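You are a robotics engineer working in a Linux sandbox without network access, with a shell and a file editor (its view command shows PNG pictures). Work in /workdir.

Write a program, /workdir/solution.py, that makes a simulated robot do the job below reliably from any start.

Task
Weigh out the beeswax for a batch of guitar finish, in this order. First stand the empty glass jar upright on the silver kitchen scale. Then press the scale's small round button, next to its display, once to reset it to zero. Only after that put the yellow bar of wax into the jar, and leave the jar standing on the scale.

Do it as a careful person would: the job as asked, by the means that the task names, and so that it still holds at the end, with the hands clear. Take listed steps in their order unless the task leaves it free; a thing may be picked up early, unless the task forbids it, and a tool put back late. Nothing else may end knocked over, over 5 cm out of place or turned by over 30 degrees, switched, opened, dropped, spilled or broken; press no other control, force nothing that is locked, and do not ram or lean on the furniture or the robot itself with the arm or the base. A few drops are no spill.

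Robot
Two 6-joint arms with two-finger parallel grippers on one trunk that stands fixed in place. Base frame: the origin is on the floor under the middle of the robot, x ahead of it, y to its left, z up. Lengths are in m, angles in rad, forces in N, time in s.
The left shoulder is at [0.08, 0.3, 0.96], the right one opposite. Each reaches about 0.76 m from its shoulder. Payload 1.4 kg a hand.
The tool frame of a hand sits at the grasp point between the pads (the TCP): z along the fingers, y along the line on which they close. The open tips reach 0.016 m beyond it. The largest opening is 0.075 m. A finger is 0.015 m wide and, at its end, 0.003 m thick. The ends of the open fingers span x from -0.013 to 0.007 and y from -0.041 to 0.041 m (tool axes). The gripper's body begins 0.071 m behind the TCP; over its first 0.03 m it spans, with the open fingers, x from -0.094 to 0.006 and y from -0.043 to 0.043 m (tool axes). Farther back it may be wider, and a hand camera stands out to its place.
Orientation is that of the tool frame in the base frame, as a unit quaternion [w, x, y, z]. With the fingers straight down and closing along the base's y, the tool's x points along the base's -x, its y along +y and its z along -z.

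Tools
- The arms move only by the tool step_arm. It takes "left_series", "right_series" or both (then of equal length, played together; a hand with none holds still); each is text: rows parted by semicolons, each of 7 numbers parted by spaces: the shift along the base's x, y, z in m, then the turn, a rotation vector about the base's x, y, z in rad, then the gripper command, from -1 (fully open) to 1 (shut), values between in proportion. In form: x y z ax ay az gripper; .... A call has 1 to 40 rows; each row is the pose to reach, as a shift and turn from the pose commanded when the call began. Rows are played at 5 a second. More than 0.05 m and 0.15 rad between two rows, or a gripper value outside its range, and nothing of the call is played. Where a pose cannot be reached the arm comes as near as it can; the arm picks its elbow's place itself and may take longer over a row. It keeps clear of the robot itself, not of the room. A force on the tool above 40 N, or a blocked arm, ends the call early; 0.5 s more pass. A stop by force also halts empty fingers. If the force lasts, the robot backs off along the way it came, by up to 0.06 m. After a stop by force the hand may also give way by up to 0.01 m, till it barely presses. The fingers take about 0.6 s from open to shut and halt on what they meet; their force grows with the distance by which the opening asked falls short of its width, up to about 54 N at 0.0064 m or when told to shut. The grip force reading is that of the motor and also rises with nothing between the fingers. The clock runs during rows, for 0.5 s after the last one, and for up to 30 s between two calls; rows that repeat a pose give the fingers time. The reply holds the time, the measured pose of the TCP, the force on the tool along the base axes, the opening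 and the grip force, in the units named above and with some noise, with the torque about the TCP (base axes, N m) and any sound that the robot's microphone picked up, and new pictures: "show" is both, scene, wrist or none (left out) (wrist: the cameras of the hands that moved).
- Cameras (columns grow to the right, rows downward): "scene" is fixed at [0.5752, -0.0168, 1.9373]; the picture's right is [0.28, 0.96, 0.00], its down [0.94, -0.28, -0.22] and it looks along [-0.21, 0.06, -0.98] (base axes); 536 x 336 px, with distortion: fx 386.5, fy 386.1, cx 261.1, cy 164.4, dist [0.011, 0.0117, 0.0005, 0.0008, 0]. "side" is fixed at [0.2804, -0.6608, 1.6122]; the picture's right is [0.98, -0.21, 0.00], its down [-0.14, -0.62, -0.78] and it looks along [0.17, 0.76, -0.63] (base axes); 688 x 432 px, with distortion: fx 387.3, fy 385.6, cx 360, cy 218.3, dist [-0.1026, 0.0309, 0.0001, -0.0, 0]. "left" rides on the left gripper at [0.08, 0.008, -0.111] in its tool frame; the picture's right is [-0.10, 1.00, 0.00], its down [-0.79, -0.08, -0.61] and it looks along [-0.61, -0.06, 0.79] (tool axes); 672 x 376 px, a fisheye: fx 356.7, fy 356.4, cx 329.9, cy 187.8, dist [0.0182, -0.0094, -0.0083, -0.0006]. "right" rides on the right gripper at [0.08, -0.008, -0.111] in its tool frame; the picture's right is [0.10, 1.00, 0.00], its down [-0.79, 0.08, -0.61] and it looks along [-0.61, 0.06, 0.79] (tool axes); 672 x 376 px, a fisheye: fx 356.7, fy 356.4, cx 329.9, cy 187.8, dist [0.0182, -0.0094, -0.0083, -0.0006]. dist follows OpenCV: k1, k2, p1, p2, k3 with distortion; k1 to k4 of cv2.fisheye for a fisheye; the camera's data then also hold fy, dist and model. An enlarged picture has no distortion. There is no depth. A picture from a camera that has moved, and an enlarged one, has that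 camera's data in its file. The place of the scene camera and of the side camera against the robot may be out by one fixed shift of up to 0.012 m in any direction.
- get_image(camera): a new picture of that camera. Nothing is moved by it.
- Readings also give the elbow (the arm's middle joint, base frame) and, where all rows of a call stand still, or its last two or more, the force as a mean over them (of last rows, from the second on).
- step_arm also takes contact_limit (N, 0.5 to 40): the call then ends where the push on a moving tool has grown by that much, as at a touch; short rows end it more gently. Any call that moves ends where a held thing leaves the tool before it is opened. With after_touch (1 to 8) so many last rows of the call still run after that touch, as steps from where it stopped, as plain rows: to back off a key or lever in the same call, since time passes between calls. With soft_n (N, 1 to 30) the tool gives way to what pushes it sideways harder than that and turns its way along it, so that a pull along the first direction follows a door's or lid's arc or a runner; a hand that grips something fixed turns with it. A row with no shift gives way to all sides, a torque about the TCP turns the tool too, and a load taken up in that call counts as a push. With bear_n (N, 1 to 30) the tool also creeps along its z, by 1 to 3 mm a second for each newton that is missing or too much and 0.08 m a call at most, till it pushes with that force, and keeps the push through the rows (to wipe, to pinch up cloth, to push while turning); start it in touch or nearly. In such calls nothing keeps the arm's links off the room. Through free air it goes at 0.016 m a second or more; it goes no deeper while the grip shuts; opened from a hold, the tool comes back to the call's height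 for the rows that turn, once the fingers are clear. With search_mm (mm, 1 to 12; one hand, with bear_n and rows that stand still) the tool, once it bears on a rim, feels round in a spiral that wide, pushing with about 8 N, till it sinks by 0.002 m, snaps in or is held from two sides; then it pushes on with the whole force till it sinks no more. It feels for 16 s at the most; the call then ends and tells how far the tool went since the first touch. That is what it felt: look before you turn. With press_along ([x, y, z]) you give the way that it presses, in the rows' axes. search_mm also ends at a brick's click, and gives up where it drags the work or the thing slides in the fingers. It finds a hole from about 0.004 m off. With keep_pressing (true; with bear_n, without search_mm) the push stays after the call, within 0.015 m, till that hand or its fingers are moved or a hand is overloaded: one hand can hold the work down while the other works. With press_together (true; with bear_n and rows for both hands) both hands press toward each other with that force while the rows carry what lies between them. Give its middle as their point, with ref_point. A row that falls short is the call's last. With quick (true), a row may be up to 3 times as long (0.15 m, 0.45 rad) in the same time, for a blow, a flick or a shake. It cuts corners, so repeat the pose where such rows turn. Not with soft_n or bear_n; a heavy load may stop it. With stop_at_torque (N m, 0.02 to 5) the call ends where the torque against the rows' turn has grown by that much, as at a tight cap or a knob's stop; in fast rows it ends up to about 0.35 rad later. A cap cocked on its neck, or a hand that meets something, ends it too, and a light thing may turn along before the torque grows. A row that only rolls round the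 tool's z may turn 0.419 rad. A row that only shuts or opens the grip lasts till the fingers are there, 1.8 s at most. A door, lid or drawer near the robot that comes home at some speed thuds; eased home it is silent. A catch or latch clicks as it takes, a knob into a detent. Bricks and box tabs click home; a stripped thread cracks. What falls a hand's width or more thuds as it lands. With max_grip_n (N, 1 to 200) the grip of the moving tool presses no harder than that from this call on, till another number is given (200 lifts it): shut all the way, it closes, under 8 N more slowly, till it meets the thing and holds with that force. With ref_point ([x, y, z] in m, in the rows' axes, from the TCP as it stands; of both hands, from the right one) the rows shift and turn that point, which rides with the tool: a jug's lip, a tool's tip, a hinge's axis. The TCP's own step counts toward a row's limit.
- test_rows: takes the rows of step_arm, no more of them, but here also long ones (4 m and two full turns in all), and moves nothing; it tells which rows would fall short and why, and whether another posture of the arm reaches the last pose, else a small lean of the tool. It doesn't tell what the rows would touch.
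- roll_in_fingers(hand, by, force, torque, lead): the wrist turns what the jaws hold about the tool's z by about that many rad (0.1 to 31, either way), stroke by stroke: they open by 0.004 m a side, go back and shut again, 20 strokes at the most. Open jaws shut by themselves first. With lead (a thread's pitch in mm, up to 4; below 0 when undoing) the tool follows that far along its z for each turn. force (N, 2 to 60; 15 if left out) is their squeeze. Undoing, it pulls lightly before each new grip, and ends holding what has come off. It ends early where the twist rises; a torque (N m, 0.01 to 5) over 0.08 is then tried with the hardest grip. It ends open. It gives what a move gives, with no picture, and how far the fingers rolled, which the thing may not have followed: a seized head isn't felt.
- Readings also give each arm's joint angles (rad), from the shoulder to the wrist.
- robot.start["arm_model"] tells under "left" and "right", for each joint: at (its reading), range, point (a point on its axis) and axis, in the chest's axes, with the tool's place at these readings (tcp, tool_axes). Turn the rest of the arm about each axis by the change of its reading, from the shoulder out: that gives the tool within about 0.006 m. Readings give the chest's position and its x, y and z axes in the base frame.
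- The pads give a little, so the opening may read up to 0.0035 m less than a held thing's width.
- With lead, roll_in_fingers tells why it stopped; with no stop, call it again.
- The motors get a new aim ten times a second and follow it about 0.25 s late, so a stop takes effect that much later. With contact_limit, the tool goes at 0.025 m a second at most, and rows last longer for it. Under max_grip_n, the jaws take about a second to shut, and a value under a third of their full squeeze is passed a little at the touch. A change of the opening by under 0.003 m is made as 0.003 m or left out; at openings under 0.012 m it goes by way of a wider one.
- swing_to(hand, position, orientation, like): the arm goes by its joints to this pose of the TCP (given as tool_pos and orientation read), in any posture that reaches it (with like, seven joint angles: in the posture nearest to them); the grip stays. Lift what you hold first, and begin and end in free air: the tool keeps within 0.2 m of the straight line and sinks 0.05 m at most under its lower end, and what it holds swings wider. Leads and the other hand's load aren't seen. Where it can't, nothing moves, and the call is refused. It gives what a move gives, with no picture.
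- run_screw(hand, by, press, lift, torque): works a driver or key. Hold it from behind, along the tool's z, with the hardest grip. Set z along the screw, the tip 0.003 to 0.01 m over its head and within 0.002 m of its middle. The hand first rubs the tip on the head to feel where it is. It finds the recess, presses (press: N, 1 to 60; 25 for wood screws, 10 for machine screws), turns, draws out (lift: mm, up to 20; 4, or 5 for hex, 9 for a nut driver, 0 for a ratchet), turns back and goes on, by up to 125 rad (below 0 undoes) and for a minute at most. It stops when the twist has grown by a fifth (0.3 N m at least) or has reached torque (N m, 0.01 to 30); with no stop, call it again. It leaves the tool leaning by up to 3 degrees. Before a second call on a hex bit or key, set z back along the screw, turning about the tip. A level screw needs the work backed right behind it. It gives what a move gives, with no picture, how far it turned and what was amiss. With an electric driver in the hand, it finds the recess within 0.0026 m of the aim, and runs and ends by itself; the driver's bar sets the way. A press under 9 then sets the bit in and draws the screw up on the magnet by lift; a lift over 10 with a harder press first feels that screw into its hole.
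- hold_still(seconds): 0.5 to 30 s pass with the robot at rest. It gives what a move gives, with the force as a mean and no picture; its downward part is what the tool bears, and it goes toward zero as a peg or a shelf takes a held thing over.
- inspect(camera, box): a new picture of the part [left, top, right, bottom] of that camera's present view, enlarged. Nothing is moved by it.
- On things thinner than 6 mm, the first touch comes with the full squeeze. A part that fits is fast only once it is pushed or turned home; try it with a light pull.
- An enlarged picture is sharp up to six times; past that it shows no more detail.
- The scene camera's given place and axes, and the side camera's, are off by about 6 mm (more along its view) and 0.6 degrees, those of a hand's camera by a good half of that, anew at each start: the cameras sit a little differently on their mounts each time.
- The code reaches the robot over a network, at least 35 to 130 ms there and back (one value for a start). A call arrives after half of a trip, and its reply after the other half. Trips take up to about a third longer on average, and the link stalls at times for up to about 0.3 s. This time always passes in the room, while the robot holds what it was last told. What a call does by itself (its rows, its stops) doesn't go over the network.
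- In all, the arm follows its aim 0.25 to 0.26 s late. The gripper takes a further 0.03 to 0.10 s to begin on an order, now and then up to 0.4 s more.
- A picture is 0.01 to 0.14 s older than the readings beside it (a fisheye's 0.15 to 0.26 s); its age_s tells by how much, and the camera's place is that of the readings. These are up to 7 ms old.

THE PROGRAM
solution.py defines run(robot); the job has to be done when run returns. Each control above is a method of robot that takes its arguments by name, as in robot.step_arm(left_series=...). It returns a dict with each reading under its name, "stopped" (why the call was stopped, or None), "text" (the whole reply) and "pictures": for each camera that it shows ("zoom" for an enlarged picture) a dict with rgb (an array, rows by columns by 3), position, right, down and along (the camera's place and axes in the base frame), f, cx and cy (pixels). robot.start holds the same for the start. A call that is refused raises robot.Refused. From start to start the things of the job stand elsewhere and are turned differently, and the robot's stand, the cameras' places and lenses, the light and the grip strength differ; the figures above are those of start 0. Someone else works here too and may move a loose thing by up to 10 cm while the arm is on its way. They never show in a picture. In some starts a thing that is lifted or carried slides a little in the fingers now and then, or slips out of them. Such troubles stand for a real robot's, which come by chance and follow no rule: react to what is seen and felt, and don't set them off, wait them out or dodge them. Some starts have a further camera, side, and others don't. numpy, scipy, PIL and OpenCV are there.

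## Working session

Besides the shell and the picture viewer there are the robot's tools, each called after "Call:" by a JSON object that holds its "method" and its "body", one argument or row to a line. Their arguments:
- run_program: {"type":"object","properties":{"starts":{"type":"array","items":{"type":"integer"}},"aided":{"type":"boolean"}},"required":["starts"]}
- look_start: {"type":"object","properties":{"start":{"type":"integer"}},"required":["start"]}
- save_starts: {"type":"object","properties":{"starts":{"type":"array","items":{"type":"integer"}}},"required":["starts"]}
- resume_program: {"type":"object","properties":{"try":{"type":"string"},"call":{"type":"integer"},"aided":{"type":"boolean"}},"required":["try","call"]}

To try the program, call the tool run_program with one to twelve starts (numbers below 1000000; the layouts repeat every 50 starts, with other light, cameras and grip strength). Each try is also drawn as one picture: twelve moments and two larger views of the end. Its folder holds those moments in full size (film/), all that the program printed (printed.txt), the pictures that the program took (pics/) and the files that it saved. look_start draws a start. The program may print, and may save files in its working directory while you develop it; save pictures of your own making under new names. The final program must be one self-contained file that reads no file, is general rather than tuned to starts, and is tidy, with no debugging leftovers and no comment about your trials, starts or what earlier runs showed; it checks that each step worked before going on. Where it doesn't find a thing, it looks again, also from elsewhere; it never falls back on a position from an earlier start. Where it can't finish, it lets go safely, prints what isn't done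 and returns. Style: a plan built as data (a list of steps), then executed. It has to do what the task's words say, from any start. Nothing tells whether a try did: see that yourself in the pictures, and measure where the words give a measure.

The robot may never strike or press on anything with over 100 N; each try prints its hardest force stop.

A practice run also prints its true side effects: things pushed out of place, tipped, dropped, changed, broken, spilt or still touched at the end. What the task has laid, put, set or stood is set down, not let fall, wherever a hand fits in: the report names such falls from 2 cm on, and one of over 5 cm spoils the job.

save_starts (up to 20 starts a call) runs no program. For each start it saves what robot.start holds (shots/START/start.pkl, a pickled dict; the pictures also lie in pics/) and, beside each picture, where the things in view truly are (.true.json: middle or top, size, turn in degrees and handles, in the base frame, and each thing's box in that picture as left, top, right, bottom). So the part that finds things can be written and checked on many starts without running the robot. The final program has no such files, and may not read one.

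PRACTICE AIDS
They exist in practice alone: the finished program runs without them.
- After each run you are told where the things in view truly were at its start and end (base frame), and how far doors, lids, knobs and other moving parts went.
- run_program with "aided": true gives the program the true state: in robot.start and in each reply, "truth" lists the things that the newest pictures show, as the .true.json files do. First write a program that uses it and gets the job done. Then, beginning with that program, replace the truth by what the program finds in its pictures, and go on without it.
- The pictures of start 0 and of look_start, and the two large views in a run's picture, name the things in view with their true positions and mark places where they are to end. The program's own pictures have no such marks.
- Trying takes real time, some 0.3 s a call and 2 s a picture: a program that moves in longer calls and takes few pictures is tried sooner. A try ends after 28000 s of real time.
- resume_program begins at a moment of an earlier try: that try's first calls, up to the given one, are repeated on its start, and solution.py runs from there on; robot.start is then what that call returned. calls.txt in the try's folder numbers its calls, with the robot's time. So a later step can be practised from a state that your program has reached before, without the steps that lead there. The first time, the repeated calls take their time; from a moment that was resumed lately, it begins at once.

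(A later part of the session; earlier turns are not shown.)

```bash
cd /workdir; cat > summ.py <<'E'
import json,glob,pickle,os,numpy as np
for n in sorted(int(x) for x in os.listdir('shots')):
    s=pickle.load(open(f'shots/{n}/start.pkl','rb'))
    T={}
    for f in glob.glob(f'shots/{n}/pics/*.true.json'):
        for t in json.load(open(f))['things']: T[t['name']]=t
    print('==',n,list(s['pictures']),s['left_tool_pos'],s['right_tool_pos'],s['chest position'],'scene',s['pictures']['scene']['position'],s['pictures']['scene']['rgb'].shape,s['pictures']['scene']['f'], 'side',s['pictures'].get('side',{}).get('position'))
    for k,t in T.items(): print('   ',k,t['centre'],t.get('size'),t.get('yaw'),t.get('tilt'),t.get('foot_top_z'))
E
python3 summ.py
```

```text
== 0 ['scene', 'right', 'left', 'side'] [0.3059, 0.2998, 0.8852] [0.3059, -0.2981, 0.8842] [0.0002, -0.0, 0.96] scene [ 0.5752 -0.0168  1.9373] (336, 536, 3) 386.5 side [ 0.2804 -0.6608  1.6122]
    brush jar [0.494, 0.294, 0.955] [0.076, 0.076, 0.11] 92.0 0 [0.9, 1.01]
    kitchen scale [0.544, -0.006, 0.909] [0.17, 0.22, 0.018] -105.0 0 [0.9, 0.918]
    kitchen scale tare button [0.447, -0.036, 0.919] None None None None
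    beeswax bar [0.48, -0.313, 0.912] [0.07, 0.045, 0.025] -92.0 0 [0.9, 0.925]
    pencil [0.68, 0.207, 0.904] [0.166, 0.008, 0.007] -82.0 0 [0.9, 0.907]
    try square [0.712, 0.483, 0.908] [0.12, 0.17, 0.016] -88.0 0 [0.9, 0.916]
    eraser [0.7, 0.35, 0.906] [0.062, 0.022, 0.012] -70.0 0 [0.9, 0.912]
== 1 ['scene', 'right', 'left', 'side'] [0.3082, 0.3026, 1.0327] [0.2365, -0.4632, 1.0346] [0.0, 0.0, 0.9601] scene [ 0.1926 -0.1367  1.965 ] (336, 536, 3) 301.9 side [ 0.5504 -0.6886  1.7353]
    brush jar [0.53, 0.27, 0.955] [0.076, 0.076, 0.11] 108.0 0 [0.9, 1.01]
    kitchen scale [0.543, -0.14, 0.909] [0.17, 0.22, 0.018] -113.0 0 [0.9, 0.918]
    kitchen scale tare button [0.442, -0.157, 0.919] None None None None
    beeswax bar [0.487, -0.304, 0.912] [0.07, 0.045, 0.025] 176.0 0 [0.9, 0.925]
    try square [0.662, 0.433, 0.908] [0.12, 0.17, 0.016] -88.0 0 [0.9, 0.916]
    eraser [0.65, 0.3, 0.906] [0.062, 0.022, 0.012] -70.0 0 [0.9, 0.912]
    pencil [0.63, 0.157, 0.904] [0.166, 0.008, 0.007] -82.0 0 [0.9, 0.907]
== 2 ['scene', 'right', 'left', 'side'] [0.3059, 0.3022, 1.0329] [0.238, -0.4612, 1.0339] [-0.0, 0.0001, 0.96] scene [ 0.0477 -0.1826  1.8999] (336, 536, 3) 371.7 side [ 1.0346 -0.3477  1.5429]
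    brush jar [0.379, 0.192, 0.955] [0.076, 0.076, 0.11] 19.0 0 [0.9, 1.01]
    kitchen scale [0.475, -0.049, 0.909] [0.17, 0.22, 0.018] -95.0 0 [0.9, 0.918]
    kitchen scale tare button [0.384, -0.096, 0.919] None None None None
    beeswax bar [0.37, -0.27, 0.912] [0.07, 0.045, 0.025] 177.0 0 [0.9, 0.925]
    pencil [0.63, 0.207, 0.904] [0.166, 0.008, 0.007] -82.0 0 [0.9, 0.907]
    eraser [0.65, 0.35, 0.906] [0.062, 0.022, 0.012] -70.0 0 [0.9, 0.912]
    try square [0.662, 0.483, 0.908] [0.12, 0.17, 0.016] -88.0 0 [0.9, 0.916]
== 3 ['scene', 'right', 'left', 'side'] [0.3054, 0.3002, 0.8852] [0.3075, -0.3008, 0.8848] [-0.0002, -0.0001, 0.9599] scene [0.5028 0.2079 1.9473] (336, 536, 3) 456.8 side [ 0.3253 -0.6607  1.6338]
    brush jar [0.573, 0.175, 0.955] [0.076, 0.076, 0.11] 106.0 0 [0.9, 1.01]
    kitchen scale [0.62, -0.05, 0.909] [0.17, 0.22, 0.018] -90.0 0 [0.9, 0.918]
    kitchen scale tare button [0.534, -0.105, 0.919] None None None None
    beeswax bar [0.634, -0.214, 0.912] [0.07, 0.045, 0.025] 66.0 0 [0.9, 0.925]
    try square [0.762, 0.433, 0.908] [0.12, 0.17, 0.016] -88.0 0 [0.9, 0.916]
    eraser [0.75, 0.3, 0.906] [0.062, 0.022, 0.012] -70.0 0 [0.9, 0.912]
    pencil [0.73, 0.157, 0.904] [0.166, 0.008, 0.007] -82.0 0 [0.9, 0.907]
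== 4 ['scene', 'right', 'left', 'side'] [0.3063, 0.3003, 0.8844] [0.3082, -0.3026, 0.8845] [0.0, -0.0, 0.9601] scene [ 6.0800e-01 -5.0000e-04  1.9508e+00] (336, 536, 3) 436.7 side [0.1573 0.3774 1.8049]
    brush jar [0.532, 0.189, 0.955] [0.076, 0.076, 0.11] -167.0 0 [0.9, 1.01]
    kitchen scale [0.596, -0.085, 0.909] [0.17, 0.22, 0.018] -79.0 0 [0.9, 0.918]
    kitchen scale tare button [0.522, -0.155, 0.919] None None None None
    beeswax bar [0.444, -0.294, 0.912] [0.07, 0.045, 0.025] -59.0 0 [0.9, 0.925]
    try square [0.712, 0.433, 0.908] [0.12, 0.17, 0.016] -88.0 0 [0.9, 0.916]
    eraser [0.7, 0.3, 0.906] [0.062, 0.022, 0.012] -70.0 0 [0.9, 0.912]
    pencil [0.68, 0.157, 0.904] [0.166, 0.008, 0.007] -82.0 0 [0.9, 0.907]
== 5 ['scene', 'right', 'left', 'side'] [0.3117, 0.3023, 1.033] [0.2365, -0.4625, 1.0347] [-0.0, 0.0001, 0.96] scene [0.4309 0.0204 1.9916] (336, 536, 3) 456.8 side [ 1.0001 -0.4932  1.545 ]
    brush jar [0.374, 0.236, 0.955] [0.076, 0.076, 0.11] -35.0 0 [0.9, 1.01]
    kitchen scale [0.441, -0.061, 0.909] [0.17, 0.22, 0.018] -57.0 0 [0.9, 0.918]
    kitchen scale tare button [0.399, -0.154, 0.919] None None None None
    beeswax bar [0.497, -0.352, 0.912] [0.07, 0.045, 0.025] -135.0 0 [0.9, 0.925]
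    try square [0.662, 0.433, 0.908] [0.12, 0.17, 0.016] -88.0 0 [0.9, 0.916]
    eraser [0.65, 0.3, 0.906] [0.062, 0.022, 0.012] -70.0 0 [0.9, 0.912]
    pencil [0.63, 0.157, 0.904] [0.166, 0.008, 0.007] -82.0 0 [0.9, 0.907]
== 6 ['scene', 'right', 'left', 'side'] [0.3063, 0.2997, 0.8843] [0.3025, -0.2992, 0.8843] [-0.0001, -0.0, 0.9599] scene [ 0.5539 -0.0485  1.9785] (336, 536, 3) 429.3 side [1.1725 0.2434 1.5787]
    brush jar [0.65, 0.232, 0.955] [0.076, 0.076, 0.11] 24.0 0 [0.9, 1.01]
    kitchen scale [0.6, -0.067, 0.909] [0.17, 0.22, 0.018] -103.0 0 [0.9, 0.918]
    kitchen scale tare button [0.504, -0.101, 0.919] None None None None
    beeswax bar [0.539, -0.307, 0.912] [0.07, 0.045, 0.025] 49.0 0 [0.9, 0.925]
    try square [0.762, 0.433, 0.908] [0.12, 0.17, 0.016] -88.0 0 [0.9, 0.916]
    eraser [0.75, 0.3, 0.906] [0.062, 0.022, 0.012] -70.0 0 [0.9, 0.912]
    pencil [0.73, 0.157, 0.904] [0.166, 0.008, 0.007] -82.0 0 [0.9, 0.907]
== 7 ['scene', 'right', 'left', 'side'] [0.3056, 0.3028, 0.8846] [0.3051, -0.3007, 0.8841] [0.0, -0.0, 0.96] scene [0.3817 0.1417 1.9783] (336, 536, 3) 442.8 side [ 0.1103 -0.5957  1.599 ]
    brush jar [0.561, 0.352, 0.955] [0.076, 0.076, 0.11] 47.0 0 [0.9, 1.01]
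    kitchen scale [0.458, 0.047, 0.909] [0.17, 0.22, 0.018] -49.0 0 [0.9, 0.918]
    kitchen scale tare button [0.43, -0.051, 0.919] None None None None
    beeswax bar [0.641, -0.147, 0.912] [0.07, 0.045, 0.025] -16.0 0 [0.9, 0.925]
    pencil [0.68, 0.257, 0.904] [0.166, 0.008, 0.007] -82.0 0 [0.9, 0.907]
    eraser [0.7, 0.4, 0.906] [0.062, 0.022, 0.012] -70.0 0 [0.9, 0.912]
    try square [0.712, 0.533, 0.908] [0.12, 0.17, 0.016] -88.0 0 [0.9, 0.916]
== 8 ['scene', 'right', 'left', 'side'] [0.306, 0.2977, 0.8845] [0.3069, -0.2995, 0.8841] [0.0001, -0.0, 0.9599] scene [ 0.2386 -0.1046  1.9634] (336, 536, 3) 452.9 side [ 0.8771 -0.6834  1.5579]
    brush jar [0.424, 0.194, 0.955] [0.076, 0.076, 0.11] -76.0 0 [0.9, 1.01]
    kitchen scale [0.609, -0.08, 0.909] [0.17, 0.22, 0.018] -96.0 0 [0.9, 0.918]
    kitchen scale tare button [0.517, -0.125, 0.919] None None None None
    beeswax bar [0.559, -0.372, 0.912] [0.07, 0.045, 0.025] 141.0 0 [0.9, 0.925]
    try square [0.712, 0.433, 0.908] [0.12, 0.17, 0.016] -88.0 0 [0.9, 0.916]
    eraser [0.7, 0.3, 0.906] [0.062, 0.022, 0.012] -70.0 0 [0.9, 0.912]
    pencil [0.68, 0.157, 0.904] [0.166, 0.008, 0.007] -82.0 0 [0.9, 0.907]
== 9 ['scene', 'right', 'left', 'side'] [0.3058, 0.3007, 0.8852] [0.3068, -0.3003, 0.8844] [0.0001, 0.0, 0.96] scene [ 0.569  -0.24    1.9513] (336, 536, 3) 319.8 side [ 0.0433 -0.6159  2.0783]
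    brush jar [0.507, 0.163, 0.955] [0.076, 0.076, 0.11] 75.0 0 [0.9, 1.01]
    kitchen scale [0.611, -0.179, 0.909] [0.17, 0.22, 0.018] -88.0 0 [0.9, 0.918]
    kitchen scale tare button [0.527, -0.238, 0.919] None None None None
    beeswax bar [0.562, -0.319, 0.912] [0.07, 0.045, 0.025] 6.0 0 [0.9, 0.925]
    try square [0.762, 0.333, 0.908] [0.12, 0.17, 0.016] -88.0 0 [0.9, 0.916]
== 10 ['scene', 'right', 'left', 'side'] [0.3059, 0.3019, 0.885] [0.3064, -0.3022, 0.8843] [0.0, -0.0, 0.96] scene [ 0.405  -0.2916  1.8989] (336, 536, 3) 361.9 side [ 0.7832 -0.6612  1.5167]
    brush jar [0.484, 0.204, 0.955] [0.076, 0.076, 0.11] -154.0 0 [0.9, 1.01]
    kitchen scale [0.57, -0.1, 0.909] [0.17, 0.22, 0.018] -90.0 0 [0.9, 0.918]
    kitchen scale tare button [0.484, -0.155, 0.919] None None None None
    beeswax bar [0.525, -0.248, 0.912] [0.07, 0.045, 0.025] 70.0 0 [0.9, 0.925]
    try square [0.712, 0.383, 0.908] [0.12, 0.17, 0.016] -88.0 0 [0.9, 0.916]
    eraser [0.7, 0.25, 0.906] [0.062, 0.022, 0.012] -70.0 0 [0.9, 0.912]
    pencil [0.68, 0.107, 0.904] [0.166, 0.008, 0.007] -82.0 0 [0.9, 0.907]
== 11 ['scene', 'right', 'left', 'side'] [0.3066, 0.2994, 0.8844] [0.3052, -0.3022, 0.8839] [-0.0, -0.0001, 0.9601] scene [0.4947 0.0668 1.9654] (336, 536, 3) 456.8 side [ 0.6564 -0.7698  1.5221]
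    brush jar [0.508, 0.128, 0.955] [0.076, 0.076, 0.11] -56.0 0 [0.9, 1.01]
    kitchen scale [0.53, -0.141, 0.909] [0.17, 0.22, 0.018] -110.0 0 [0.9, 0.918]
    kitchen scale tare button [0.43, -0.163, 0.919] None None None None
    beeswax bar [0.544, -0.37, 0.912] [0.07, 0.045, 0.025] -180.0 0 [0.9, 0.925]
    try square [0.762, 0.433, 0.908] [0.12, 0.17, 0.016] -88.0 0 [0.9, 0.916]
    eraser [0.75, 0.3, 0.906] [0.062, 0.022, 0.012] -70.0 0 [0.9, 0.912]
    pencil [0.73, 0.157, 0.904] [0.166, 0.008, 0.007] -82.0 0 [0.9, 0.907]
== 12 ['scene', 'right', 'left', 'side'] [0.3189, 0.3007, 1.0317] [0.2361, -0.4596, 1.0337] [-0.0002, -0.0002, 0.9598] scene [0.2131 0.1282 1.9344] (336, 536, 3) 383.8 side [ 0.8434 -0.4009  1.7551]
    brush jar [0.372, 0.197, 0.955] [0.076, 0.076, 0.11] -158.0 0 [0.9, 1.01]
    kitchen scale [0.498, 0.004, 0.909] [0.17, 0.22, 0.018] -95.0 0 [0.9, 0.918]
    kitchen scale tare button [0.408, -0.044, 0.919] None None None None
    beeswax bar [0.386, -0.196, 0.912] [0.07, 0.045, 0.025] -38.0 0 [0.9, 0.925]
    pencil [0.63, 0.207, 0.904] [0.166, 0.008, 0.007] -82.0 0 [0.9, 0.907]
    eraser [0.65, 0.35, 0.906] [0.062, 0.022, 0.012] -70.0 0 [0.9, 0.912]
    try square [0.662, 0.483, 0.908] [0.12, 0.17, 0.016] -88.0 0 [0.9, 0.916]
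== 13 ['scene', 'right', 'left', 'side'] [0.3045, 0.2983, 0.8871] [0.308, -0.3001, 0.8849] [0.0, -0.0, 0.9599] scene [0.4691 0.0904 1.987 ] (336, 536, 3) 308.5 side [1.2103 0.0037 1.5729]
    brush jar [0.644, 0.277, 0.955] [0.076, 0.076, 0.11] -171.0 0 [0.9, 1.01]
    kitchen scale [0.568, 0.017, 0.909] [0.17, 0.22, 0.018] -94.0 0 [0.9, 0.918]
    kitchen scale tare button [0.478, -0.032, 0.919] None None None None
    beeswax bar [0.624, -0.345, 0.912] [0.07, 0.045, 0.025] -138.0 0 [0.9, 0.925]
    try square [0.762, 0.433, 0.908] [0.12, 0.17, 0.016] -88.0 0 [0.9, 0.916]
    pencil [0.73, 0.157, 0.904] [0.166, 0.008, 0.007] -82.0 0 [0.9, 0.907]
    eraser [0.75, 0.3, 0.906] [0.062, 0.022, 0.012] -70.0 0 [0.9, 0.912]
== 14 ['scene', 'right', 'left', 'side'] [0.3064, 0.3, 0.8848] [0.3059, -0.3, 0.8838] [0.0, -0.0001, 0.96] scene [ 0.4254 -0.0021  1.9613] (336, 536, 3) 429.6 side [0.1217 0.636  1.5433]
    brush jar [0.552, 0.167, 0.955] [0.076, 0.076, 0.11] -51.0 0 [0.9, 1.01]
    kitchen scale [0.668, -0.021, 0.909] [0.17, 0.22, 0.018] -88.0 0 [0.9, 0.918]
    kitchen scale tare button [0.584, -0.079, 0.919] None None None None
    beeswax bar [0.445, -0.208, 0.912] [0.07, 0.045, 0.025] -155.0 0 [0.9, 0.925]
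    pencil [0.73, 0.257, 0.904] [0.166, 0.008, 0.007] -82.0 0 [0.9, 0.907]
== 15 ['scene', 'right', 'left', 'side'] [0.3974, 0.3022, 0.8847] [0.397, -0.3009, 0.884] [0.0, -0.0, 0.9599] scene [0.4182 0.2464 1.9111] (336, 536, 3) 404.4 side [1.111  0.0072 1.6729]
    brush jar [0.635, 0.254, 0.955] [0.076, 0.076, 0.11] -43.0 0 [0.9, 1.01]
    kitchen scale [0.575, 0.028, 0.909] [0.17, 0.22, 0.018] -113.0 0 [0.9, 0.918]
    kitchen scale tare button [0.474, 0.011, 0.919] None None None None
    beeswax bar [0.713, -0.2, 0.912] [0.07, 0.045, 0.025] -125.0 0 [0.9, 0.925]
    pencil [0.78, 0.207, 0.904] [0.166, 0.008, 0.007] -82.0 0 [0.9, 0.907]
    try square [0.812, 0.483, 0.908] [0.12, 0.17, 0.016] -88.0 0 [0.9, 0.916]
    eraser [0.8, 0.35, 0.906] [0.062, 0.022, 0.012] -70.0 0 [0.9, 0.912]
== 16 ['scene', 'right', 'left', 'side'] [0.3052, 0.3009, 0.8846] [0.3027, -0.3002, 0.8842] [-0.0001, -0.0, 0.96] scene [0.0972 0.0422 1.8744] (336, 536, 3) 456.8 side [ 0.8822 -0.504   1.5537]
    brush jar [0.547, 0.201, 0.955] [0.076, 0.076, 0.11] -18.0 0 [0.9, 1.01]
    kitchen scale [0.497, -0.006, 0.909] [0.17, 0.22, 0.018] -72.0 0 [0.9, 0.918]
    kitchen scale tare button [0.432, -0.084, 0.919] None None None None
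    beeswax bar [0.534, -0.256, 0.912] [0.07, 0.045, 0.025] -130.0 0 [0.9, 0.925]
    pencil [0.73, 0.207, 0.904] [0.166, 0.008, 0.007] -82.0 0 [0.9, 0.907]
    try square [0.762, 0.483, 0.908] [0.12, 0.17, 0.016] -88.0 0 [0.9, 0.916]
    eraser [0.75, 0.35, 0.906] [0.062, 0.022, 0.012] -70.0 0 [0.9, 0.912]
== 17 ['scene', 'right', 'left', 'side'] [0.3065, 0.2997, 0.8849] [0.3061, -0.2978, 0.8844] [0.0, -0.0, 0.9598] scene [0.5799 0.1157 1.9117] (336, 536, 3) 404.3 side [ 1.0436 -0.2789  1.5674]
    brush jar [0.586, 0.206, 0.955] [0.076, 0.076, 0.11] -33.0 0 [0.9, 1.01]
    kitchen scale [0.515, -0.007, 0.909] [0.17, 0.22, 0.018] -78.0 0 [0.9, 0.918]
    kitchen scale tare button [0.443, -0.079, 0.919] None None None None
    beeswax bar [0.451, -0.187, 0.912] [0.07, 0.045, 0.025] 156.0 0 [0.9, 0.925]
    pencil [0.68, 0.207, 0.904] [0.166, 0.008, 0.007] -82.0 0 [0.9, 0.907]
    try square [0.712, 0.483, 0.908] [0.12, 0.17, 0.016] -88.0 0 [0.9, 0.916]
    eraser [0.7, 0.35, 0.906] [0.062, 0.022, 0.012] -70.0 0 [0.9, 0.912]
== 18 ['scene', 'right', 'left', 'side'] [0.3016, 0.2999, 0.8874] [0.3065, -0.3001, 0.8844] [-0.0001, -0.0001, 0.9601] scene [0.3712 0.2773 1.9014] (336, 536, 3) 399.5 side [ 1.013  -0.1252  1.7016]
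    brush jar [0.492, 0.261, 0.955] [0.076, 0.076, 0.11] -140.0 0 [0.9, 1.01]
    kitchen scale [0.545, 0.01, 0.909] [0.17, 0.22, 0.018] -88.0 0 [0.9, 0.918]
    kitchen scale tare button [0.461, -0.048, 0.919] None None None None
    beeswax bar [0.475, -0.199, 0.912] [0.07, 0.045, 0.025] 23.0 0 [0.9, 0.925]
    pencil [0.73, 0.257, 0.904] [0.166, 0.008, 0.007] -82.0 0 [0.9, 0.907]
== 19 ['scene', 'right', 'left', 'side'] [0.3067, 0.3008, 0.8854] [0.3077, -0.2978, 0.8848] [0.0001, -0.0, 0.96] scene [0.1685 0.1446 1.9072] (336, 536, 3) 414.0 side [ 1.0004 -0.024   1.7218]
    brush jar [0.544, 0.152, 0.955] [0.076, 0.076, 0.11] 48.0 0 [0.9, 1.01]
    kitchen scale [0.504, -0.059, 0.909] [0.17, 0.22, 0.018] -75.0 0 [0.9, 0.918]
    kitchen scale tare button [0.435, -0.134, 0.919] None None None None
    beeswax bar [0.532, -0.331, 0.912] [0.07, 0.045, 0.025] -92.0 0 [0.9, 0.925]
    pencil [0.68, 0.207, 0.904] [0.166, 0.008, 0.007] -82.0 0 [0.9, 0.907]
    try square [0.712, 0.483, 0.908] [0.12, 0.17, 0.016] -88.0 0 [0.9, 0.916]
    eraser [0.7, 0.35, 0.906] [0.062, 0.022, 0.012] -70.0 0 [0.9, 0.912]
== 20 ['scene', 'right', 'left', 'side'] [0.3079, 0.3029, 0.8856] [0.3064, -0.2974, 0.8845] [0.0002, -0.0001, 0.9601] scene [0.1665 0.0241 1.9046] (336, 536, 3) 456.8 side [1.1789 0.1773 1.5403]
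    brush jar [0.616, 0.181, 0.955] [0.076, 0.076, 0.11] 128.0 0 [0.9, 1.01]
    kitchen scale [0.602, -0.02, 0.909] [0.17, 0.22, 0.018] -72.0 0 [0.9, 0.918]
    kitchen scale tare button [0.537, -0.098, 0.919] None None None None
    beeswax bar [0.456, -0.274, 0.912] [0.07, 0.045, 0.025] -75.0 0 [0.9, 0.925]
    pencil [0.73, 0.207, 0.904] [0.166, 0.008, 0.007] -82.0 0 [0.9, 0.907]
    try square [0.762, 0.483, 0.908] [0.12, 0.17, 0.016] -88.0 0 [0.9, 0.916]
    eraser [0.75, 0.35, 0.906] [0.062, 0.022, 0.012] -70.0 0 [0.9, 0.912]
== 21 ['scene', 'right', 'left', 'side'] [0.3064, 0.2996, 0.8848] [0.3056, -0.2978, 0.8841] [0.0, -0.0002, 0.9599] scene [0.3579 0.2625 1.9441] (336, 536, 3) 371.6 side [ 0.8031 -0.5188  1.748 ]
    brush jar [0.537, 0.3, 0.955] [0.076, 0.076, 0.11] -84.0 0 [0.9, 1.01]
    kitchen scale [0.636, -0.038, 0.909] [0.17, 0.22, 0.018] -82.0 0 [0.9, 0.918]
    kitchen scale tare button [0.559, -0.105, 0.919] None None None None
    beeswax bar [0.567, -0.206, 0.912] [0.07, 0.045, 0.025] 26.0 0 [0.9, 0.925]
    pencil [0.73, 0.207, 0.904] [0.166, 0.008, 0.007] -82.0 0 [0.9, 0.907]
    try square [0.762, 0.483, 0.908] [0.12, 0.17, 0.016] -88.0 0 [0.9, 0.916]
    eraser [0.75, 0.35, 0.906] [0.062, 0.022, 0.012] -70.0 0 [0.9, 0.912]
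== 22 ['scene', 'right', 'left', 'side'] [0.3087, 0.3018, 0.8855] [0.3052, -0.2992, 0.8846] [-0.0, 0.0001, 0.96] scene [0.4009 0.1785 1.9715] (336, 536, 3) 394.1 side [ 0.1327 -0.4144  1.7812]
    brush jar [0.579, 0.342, 0.955] [0.076, 0.076, 0.11] 50.0 0 [0.9, 1.01]
    kitchen scale [0.552, 0.073, 0.909] [0.17, 0.22, 0.018] -92.0 0 [0.9, 0.918]
    kitchen scale tare button [0.464, 0.021, 0.919] None None None None
    beeswax bar [0.481, -0.196, 0.912] [0.07, 0.045, 0.025] -55.0 0 [0.9, 0.925]
    pencil [0.73, 0.257, 0.904] [0.166, 0.008, 0.007] -82.0 0 [0.9, 0.907]
== 23 ['scene', 'right', 'left', 'side'] [0.3071, 0.2998, 0.8853] [0.3063, -0.3028, 0.8845] [0.0001, -0.0, 0.9599] scene [ 0.6362 -0.2564  1.9243] (336, 536, 3) 367.9 side [ 1.1676 -0.3345  1.5528]
    brush jar [0.55, 0.095, 0.955] [0.076, 0.076, 0.11] 174.0 0 [0.9, 1.01]
    kitchen scale [0.62, -0.05, 0.909] [0.17, 0.22, 0.018] -90.0 0 [0.9, 0.918]
    kitchen scale tare button [0.534, -0.105, 0.919] None None None None
    beeswax bar [0.633, -0.234, 0.912] [0.07, 0.045, 0.025] 45.0 0 [0.9, 0.925]
    try square [0.762, 0.433, 0.908] [0.12, 0.17, 0.016] -88.0 0 [0.9, 0.916]
    eraser [0.75, 0.3, 0.906] [0.062, 0.022, 0.012] -70.0 0 [0.9, 0.912]
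    pencil [0.73, 0.157, 0.904] [0.166, 0.008, 0.007] -82.0 0 [0.9, 0.907]
== 24 ['scene', 'right', 'left', 'side'] [0.3064, 0.3024, 0.8851] [0.3063, -0.3027, 0.8843] [0.0002, -0.0, 0.9602] scene [ 0.318  -0.3129  1.8744] (336, 536, 3) 375.5 side [0.34   0.5054 1.766 ]
    brush jar [0.587, 0.218, 0.955] [0.076, 0.076, 0.11] 13.0 0 [0.9, 1.01]
    kitchen scale [0.515, -0.018, 0.909] [0.17, 0.22, 0.018] -69.0 0 [0.9, 0.918]
    kitchen scale tare button [0.454, -0.1, 0.919] None None None None
    beeswax bar [0.565, -0.201, 0.912] [0.07, 0.045, 0.025] -98.0 0 [0.9, 0.925]
    pencil [0.68, 0.207, 0.904] [0.166, 0.008, 0.007] -82.0 0 [0.9, 0.907]
    try square [0.712, 0.483, 0.908] [0.12, 0.17, 0.016] -88.0 0 [0.9, 0.916]
    eraser [0.7, 0.35, 0.906] [0.062, 0.022, 0.012] -70.0 0 [0.9, 0.912]
== 25 ['scene', 'right', 'left', 'side'] [0.3968, 0.2982, 0.8846] [0.3992, -0.2986, 0.8843] [-0.0, 0.0, 0.96] scene [0.4033 0.0648 1.9238] (336, 536, 3) 456.8 side [1.1753 0.0215 1.5463]
    brush jar [0.676, 0.224, 0.955] [0.076, 0.076, 0.11] -92.0 0 [0.9, 1.01]
    kitchen scale [0.593, -0.047, 0.909] [0.17, 0.22, 0.018] -88.0 0 [0.9, 0.918]
    kitchen scale tare button [0.509, -0.105, 0.919] None None None None
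    beeswax bar [0.5, -0.231, 0.912] [0.07, 0.045, 0.025] -39.0 0 [0.9, 0.925]
    try square [0.812, 0.383, 0.908] [0.12, 0.17, 0.016] -88.0 0 [0.9, 0.916]
    eraser [0.8, 0.25, 0.906] [0.062, 0.022, 0.012] -70.0 0 [0.9, 0.912]
    pencil [0.78, 0.107, 0.904] [0.166, 0.008, 0.007] -82.0 0 [0.9, 0.907]
== 26 ['scene', 'right', 'left', 'side'] [0.3017, 0.2987, 0.8895] [0.3056, -0.2999, 0.8847] [0.0002, 0.0001, 0.96] scene [0.4044 0.0579 1.9363] (336, 536, 3) 417.4 side [ 0.7969 -0.6128  1.5142]
    brush jar [0.597, 0.25, 0.955] [0.076, 0.076, 0.11] 65.0 0 [0.9, 1.01]
    kitchen scale [0.562, -0.008, 0.909] [0.17, 0.22, 0.018] -97.0 0 [0.9, 0.918]
    kitchen scale tare button [0.47, -0.052, 0.919] None None None None
    beeswax bar [0.401, -0.207, 0.912] [0.07, 0.045, 0.025] 21.0 0 [0.9, 0.925]
    pencil [0.68, 0.207, 0.904] [0.166, 0.008, 0.007] -82.0 0 [0.9, 0.907]
    try square [0.712, 0.483, 0.908] [0.12, 0.17, 0.016] -88.0 0 [0.9, 0.916]
    eraser [0.7, 0.35, 0.906] [0.062, 0.022, 0.012] -70.0 0 [0.9, 0.912]
== 27 ['scene', 'right', 'left', 'side'] [0.3087, 0.301, 0.8859] [0.3052, -0.3025, 0.884] [0.0001, 0.0, 0.96] scene [ 0.2008 -0.1912  1.89  ] (336, 536, 3) 351.5 side [0.8735 0.3039 1.7774]
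    brush jar [0.497, 0.233, 0.955] [0.076, 0.076, 0.11] -155.0 0 [0.9, 1.01]
    kitchen scale [0.577, 0.04, 0.909] [0.17, 0.22, 0.018] -83.0 0 [0.9, 0.918]
    kitchen scale tare button [0.499, -0.025, 0.919] None None None None
    beeswax bar [0.47, -0.172, 0.912] [0.07, 0.045, 0.025] -91.0 0 [0.9, 0.925]
    pencil [0.68, 0.257, 0.904] [0.166, 0.008, 0.007] -82.0 0 [0.9, 0.907]
    eraser [0.7, 0.4, 0.906] [0.062, 0.022, 0.012] -70.0 0 [0.9, 0.912]
    try square [0.712, 0.533, 0.908] [0.12, 0.17, 0.016] -88.0 0 [0.9, 0.916]
== 28 ['scene', 'right', 'left', 'side'] [0.302, 0.2995, 0.8881] [0.3085, -0.3, 0.8848] [0.0001, 0.0002, 0.96] scene [ 0.3993 -0.0315  1.9611] (336, 536, 3) 428.9 side [ 0.0474 -0.4701  1.6751]
    brush jar [0.5, 0.265, 0.955] [0.076, 0.076, 0.11] -17.0 0 [0.9, 1.01]
    kitchen scale [0.608, -0.044, 0.909] [0.17, 0.22, 0.018] -83.0 0 [0.9, 0.918]
    kitchen scale tare button [0.53, -0.11, 0.919] None None None None
    beeswax bar [0.648, -0.286, 0.912] [0.07, 0.045, 0.025] -89.0 0 [0.9, 0.925]
    pencil [0.73, 0.207, 0.904] [0.166, 0.008, 0.007] -82.0 0 [0.9, 0.907]
    try square [0.762, 0.483, 0.908] [0.12, 0.17, 0.016] -88.0 0 [0.9, 0.916]
== 29 ['scene', 'right', 'left', 'side'] [0.3066, 0.3018, 0.8848] [0.306, -0.3026, 0.8839] [0.0001, -0.0, 0.9601] scene [ 0.1968 -0.0773  1.9703] (336, 536, 3) 364.5 side [ 0.8968 -0.3005  1.7965]
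    brush jar [0.593, 0.376, 0.955] [0.076, 0.076, 0.11] 175.0 0 [0.9, 1.01]
    kitchen scale [0.515, 0.05, 0.909] [0.17, 0.22, 0.018] -73.0 0 [0.9, 0.918]
    kitchen scale tare button [0.449, -0.028, 0.919] None None None None
    beeswax bar [0.625, -0.263, 0.912] [0.07, 0.045, 0.025] 138.0 0 [0.9, 0.925]
    pencil [0.73, 0.257, 0.904] [0.166, 0.008, 0.007] -82.0 0 [0.9, 0.907]
```

```bash
cd /workdir; mkdir -p view; cat > mont.py <<'E'
import sys,cv2,numpy as np
def montage(ims,cols,labels=None):
    h=max(i.shape[0] for i in ims); w=max(i.shape[1] for i in ims)
    rows=(len(ims)+cols-1)//cols
    M=np.zeros((rows*h,cols*w,3),np.uint8)
    for k,i in enumerate(ims):
        if i.ndim==2: i=cv2.cvtColor(i,cv2.COLOR_GRAY2BGR)
        i=i.copy()
        if labels: cv2.putText(i,str(labels[k]),(3,14),0,0.5,(0,255,0),1)
        M[k//cols*h:k//cols*h+i.shape[0],k%cols*w:k%cols*w+i.shape[1]]=i
    return M
if __name__=='__main__':
    out,cols=sys.argv[1],int(sys.argv[2]); fs=sys.argv[3:]
    cv2.imwrite(out,montage([cv2.imread(f) for f in fs],cols,[f[-28:] for f in fs]))
E
python3 mont.py view/a.png 3 shots/{0..11}/pics/000_scene.png; python3 mont.py view/b.png 3 shots/{12..23}/pics/000_scene.png; python3 mont.py view/c.png 3 shots/{0..8}/pics/000_side.png
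```

```text
(no output)
```

View /workdir/view/a.png

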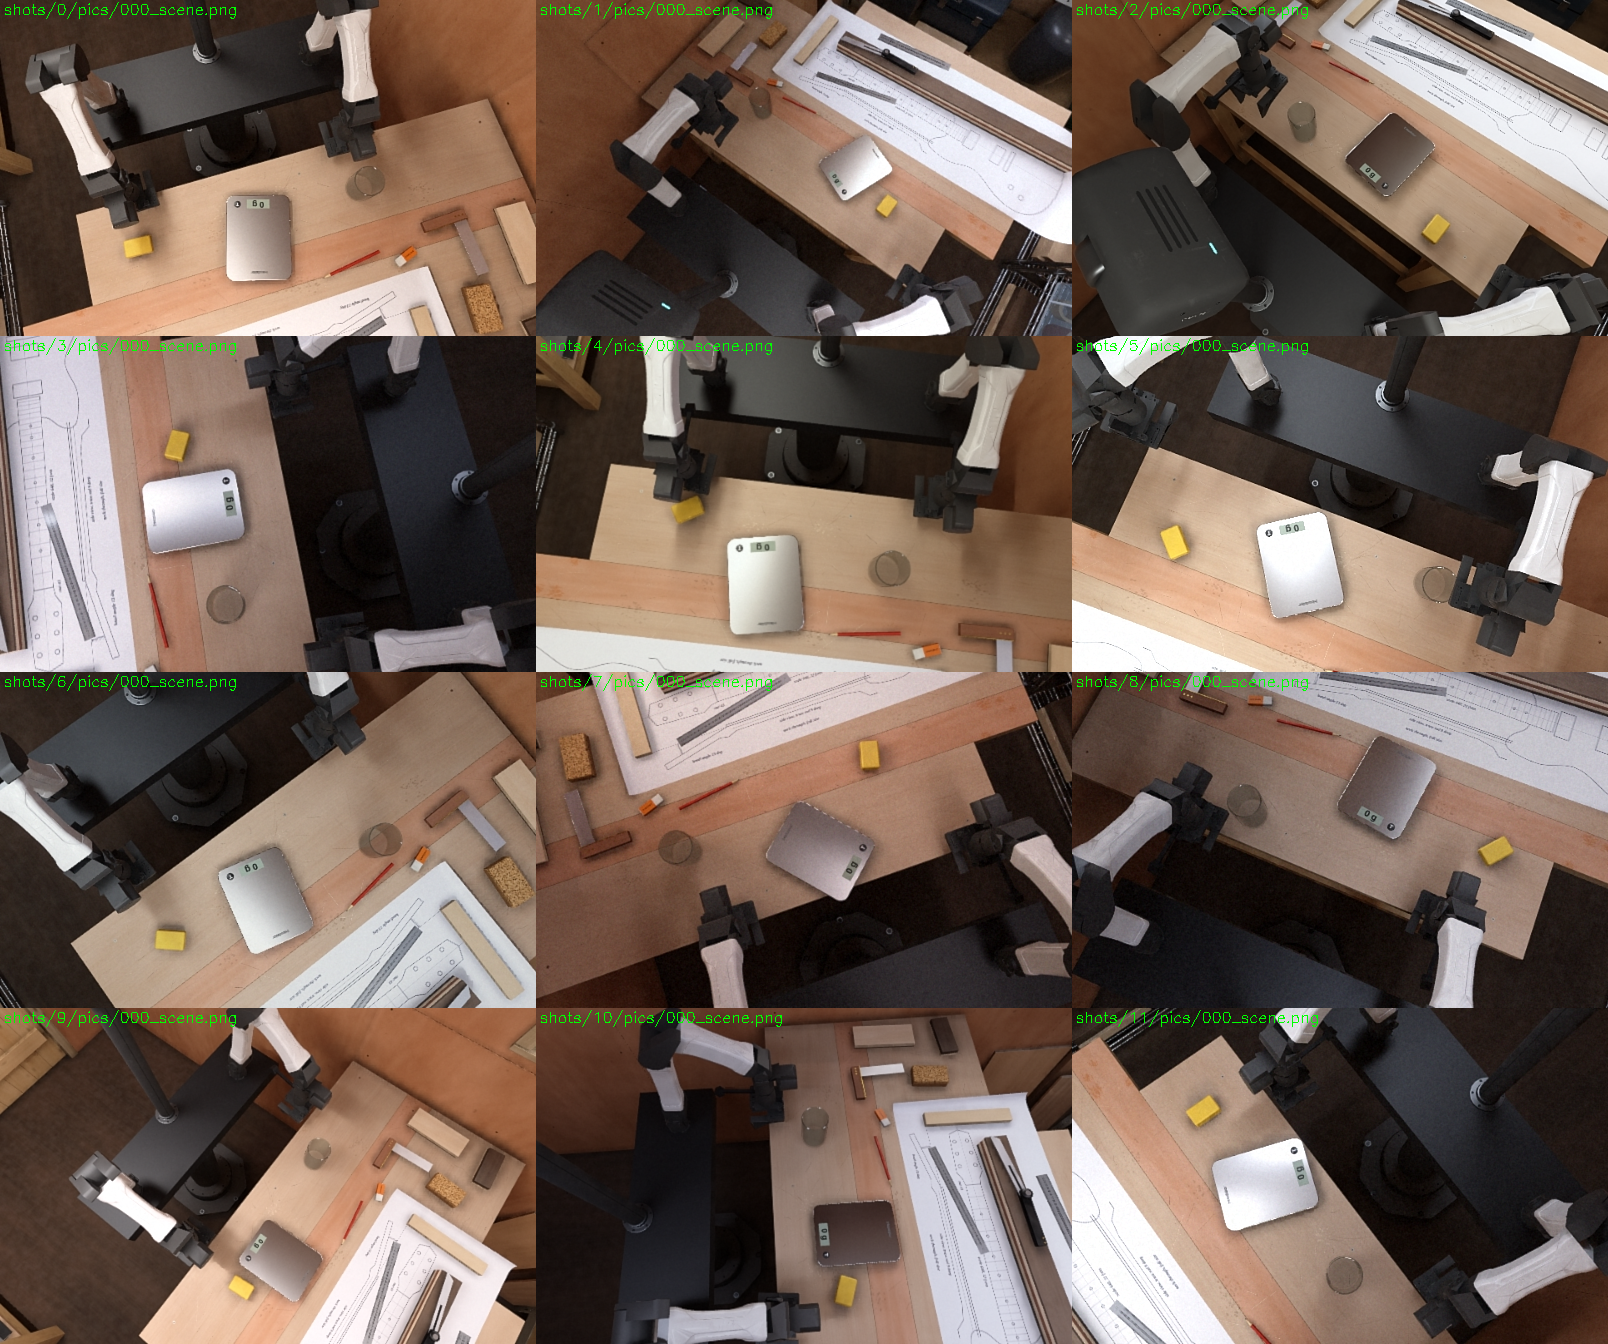

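View /workdir/view/c.png

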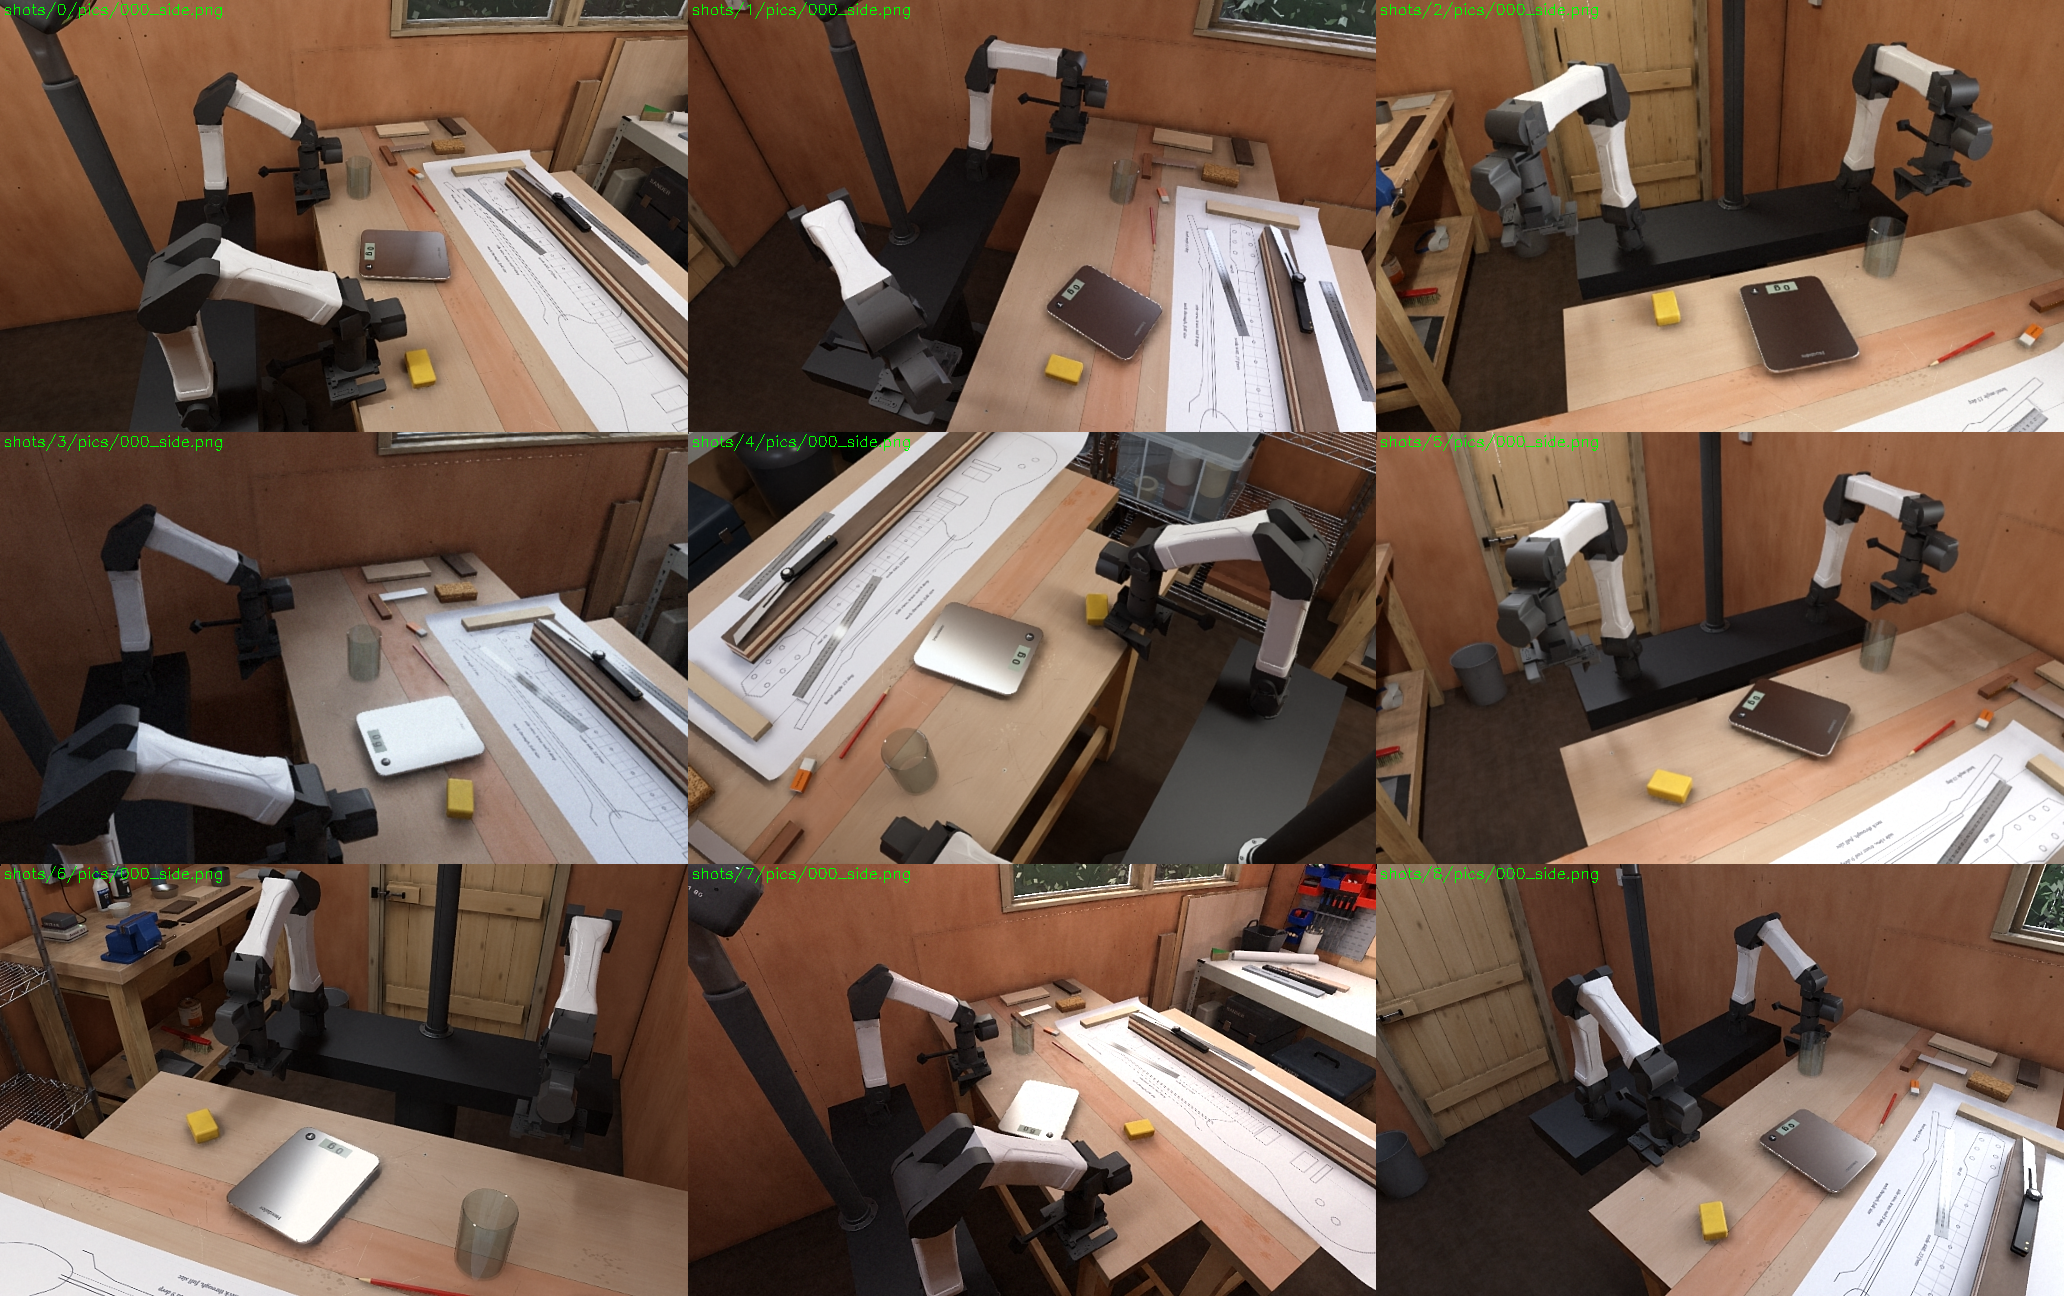

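```bash
cd /workdir; cat > solution.py <<'E'
import numpy as np, pickle, os, sys, time
from scipy.spatial.transform import Rotation as Rot
def proj(c,P):
    d=np.asarray(P)-c['position']; z=d@c['along']
    return c['cx']+c['f']*(d@c['right'])/z, c['cy']+c['f']*(d@c['down'])/z, z
def run(robot):
    print(os.getcwd(), os.listdir('.'), os.path.exists('/workdir/summ.py'), sys.version)
    log=[]
    def rows(d,r,g,n): return ';'.join(' '.join('%.4f'%v for v in [*(np.array(d)*k/n),*(np.array(r)*k/n),g]) for k in range(1,n+1))
    r=robot.step_arm(left_series=rows([0,0,.2],[0,0,0],-1,8),right_series=rows([0,0,.2],[0,0,0],-1,8),show='both')
    print(r['text']); print(r.keys()); print(r.get('truth')); log.append(r)
    def zoom(cam,P,size):
        c=robot.start['pictures'][cam]; u,v,z=proj(c,P); h=size*c['f']/z
        z=robot.inspect(camera=cam,box=[int(u-h),int(v-h),int(u+h),int(v+h)])
        print(z['text'],{k:(v if k!='rgb' else v.shape) for k,v in z['pictures']['zoom'].items()}, list(z.keys())); log.append(z)
    zoom('scene',[0.494,0.294,0.955],0.1); zoom('side',[0.494,0.294,0.955],0.1)
    zoom('scene',[0.544,-0.006,0.918],0.15); zoom('side',[0.48,-0.313,0.912],0.07)
    t=robot.test_rows(right_series='0.1 0 0 0 0 0 -1;0.2 0 0 0 0 0 -1;0.3 0 0 0 -0.8 0 -1;0.3 0 0 0 -1.1 0 -1'); print(t)
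    # gripper level, pointing ahead
    r=robot.step_arm(right_series=rows([0.2,0.05,.1],[0,-np.pi/2,0],-1,14),show='wrist'); print(r['text']); log.append(r)
    P=np.array(r['right_tool_pos'])+[-0.06,0,0.01]
    zoom('scene',P,0.13); zoom('side',P,0.13)
    for k in range(3):
        r=robot.step_arm(right_series=rows([0,0,0],[[-1.0,1.8,0.77][k],0,0],[-1,-1,0.33][k],14),show='wrist'); print(r['text']); log.append(r)
        zoom('scene',P,0.13); zoom('side',P,0.13)
    r=robot.step_arm(right_series=rows([0,0,0],[0,0,0],1,2),show='wrist'); print(r['text']); log.append(r)
    pickle.dump(log,open('log.pkl','wb'))
E
```

```text
(no output)
```

Call:
{"method": "run_program", "body": {
  "starts": [0],
  "aided": true
}}

```text
start 0: the program ran to its end; ended at 18 s after 19 calls; force stops 0; side effects: none; picture: runs/003_start0/film.png
truly, at the start (base frame, m): brush jar middle [0.494, 0.294, 0.955], turned 92.0 degrees; kitchen scale middle [0.544, -0.006, 0.909], turned -105.0 degrees; kitchen scale tare button middle [0.447, -0.036, 0.919], slid to -0.0 (shut 0.0, open 0.002); beeswax bar middle [0.48, -0.313, 0.912], turned -92.0 degrees; pencil middle [0.68, 0.207, 0.904], turned -82.0 degrees; try square middle [0.712, 0.483, 0.908], turned -88.0 degrees; eraser middle [0.7, 0.35, 0.906], turned -70.0 degrees
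truly, at the end (base frame, m): brush jar middle [0.494, 0.294, 0.955], turned 92.0 degrees; kitchen scale middle [0.544, -0.006, 0.909], turned -105.0 degrees; kitchen scale tare button middle [0.447, -0.036, 0.919], slid to -0.0 (shut 0.0, open 0.002); beeswax bar middle [0.48, -0.313, 0.912], turned -92.0 degrees; pencil middle [0.68, 0.207, 0.904], turned -82.0 degrees; try square middle [0.712, 0.483, 0.908], turned -88.0 degrees; eraser middle [0.7, 0.35, 0.906], turned -70.0 degrees
truly, parts that move: kitchen scale tare button slides from 0 (shut) to 2 (open) mm: -0 at the start, -0 to -0 on the way, -0 at the end
of its own', 'truth', 'pictures']
clock: 16.4
left_tool_pos: [0.3051, 0.2997, 1.0346]
left_orientation: [0.004, 0.006, 1.0, 0.004]
left_wrist_force: [-3.8, -0.3, -2.3]
left_ft_torque: [-0.01, -0.02, -0.01]
left_grip_width: 0.075
left_finger_force: 0.1
left_joint angles: [0.009, 0.077, 0.0, 1.527, 1.531, 1.58, -0.003]
left_elbow: [0.0999, 0.3, 1.2228]
right_tool_pos: [0.5055, -0.2484, 1.136]
right_orientation: [0.507, 0.495, 0.5, 0.497]
right_wrist_force: [-0.9, 1.1, 1.7]
right_ft_torque: [-0.07, 0.05, -0.05]
right_grip_width: 0.0252
right_finger_force: 0.0
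right_joint angles: [0.03, -0.201, 0.0, 2.351, -0.588, 1.606, 1.555]
right_elbow: [0.0269, -0.301, 1.2189]
right joints allow a turn about the tool's z of: [0.349, -3.491]
chest position: [0.0002, -0.0, 0.96]
chest axes: [[1.0, 0.0, 0.0], [0.0, 1.0, 0.0], [0.0, 0.0, 1.0]]
2.59 times; it has an f, cx and cy of its own {'position': array([ 0.5752, -0.0168,  1.9373]), 'right': array([0.2831, 0.9591, 0.    ]), 'down': array([ 0.9363, -0.2764, -0.2165]), 'along': array([-0.2076,  0.0613, -0.9763]), 'f': 1002.4, 'cx': 599.5, 'cy': 24.2, 'age_s': 0.017, 'rgb': (332, 536, 3)} ['stopped', 'text', '2.59 times; it has an f, cx and cy of its own', 'truth', 'pictures']
2.66 times; it has an f, cx and cy of its own {'position': array([ 0.2804, -0.6608,  1.6122]), 'right': array([ 0.9767, -0.2146,  0.    ]), 'down': array([-0.1354, -0.6162, -0.7758]), 'along': array([ 0.1665,  0.7578, -0.6309]), 'f': 1029.9, 'cx': 225.3, 'cy': 76.4, 'age_s': 0.031, 'rgb': (433, 688, 3)} ['stopped', 'text', '2.66 times; it has an f, cx and cy of its own', 'truth', 'pictures']
clock: 17.9
left_tool_pos: [0.3051, 0.2997, 1.0346]
left_orientation: [0.004, 0.006, 1.0, 0.004]
left_wrist_force: [-3.0, -1.1, -1.7]
left_mean force: [-3.42, -0.14, -1.84]
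left_ft_torque: [0.01, -0.01, 0.03]
left_grip_width: 0.075
left_finger_force: 0.1
left_joint angles: [0.009, 0.077, 0.0, 1.527, 1.531, 1.58, -0.003]
left_elbow: [0.0999, 0.3, 1.2228]
right_tool_pos: [0.5051, -0.2485, 1.1358]
right_orientation: [0.508, 0.495, 0.499, 0.498]
right_wrist_force: [-0.3, 1.0, 1.0]
right_mean force: [-0.3, 0.57, 1.19]
right_ft_torque: [-0.01, -0.03, 0.01]
right_grip_width: 0.0
right_finger_force: 39.9
right_joint angles: [0.03, -0.201, 0.0, 2.356, -0.595, 1.606, 1.557]
right_elbow: [0.0269, -0.301, 1.2189]
right joints allow a turn about the tool's z of: [0.349, -3.491]
chest position: [0.0002, -0.0, 0.96]
chest axes: [[1.0, 0.0, 0.0], [0.0, 1.0, 0.0], [0.0, 0.0, 1.0]]
```

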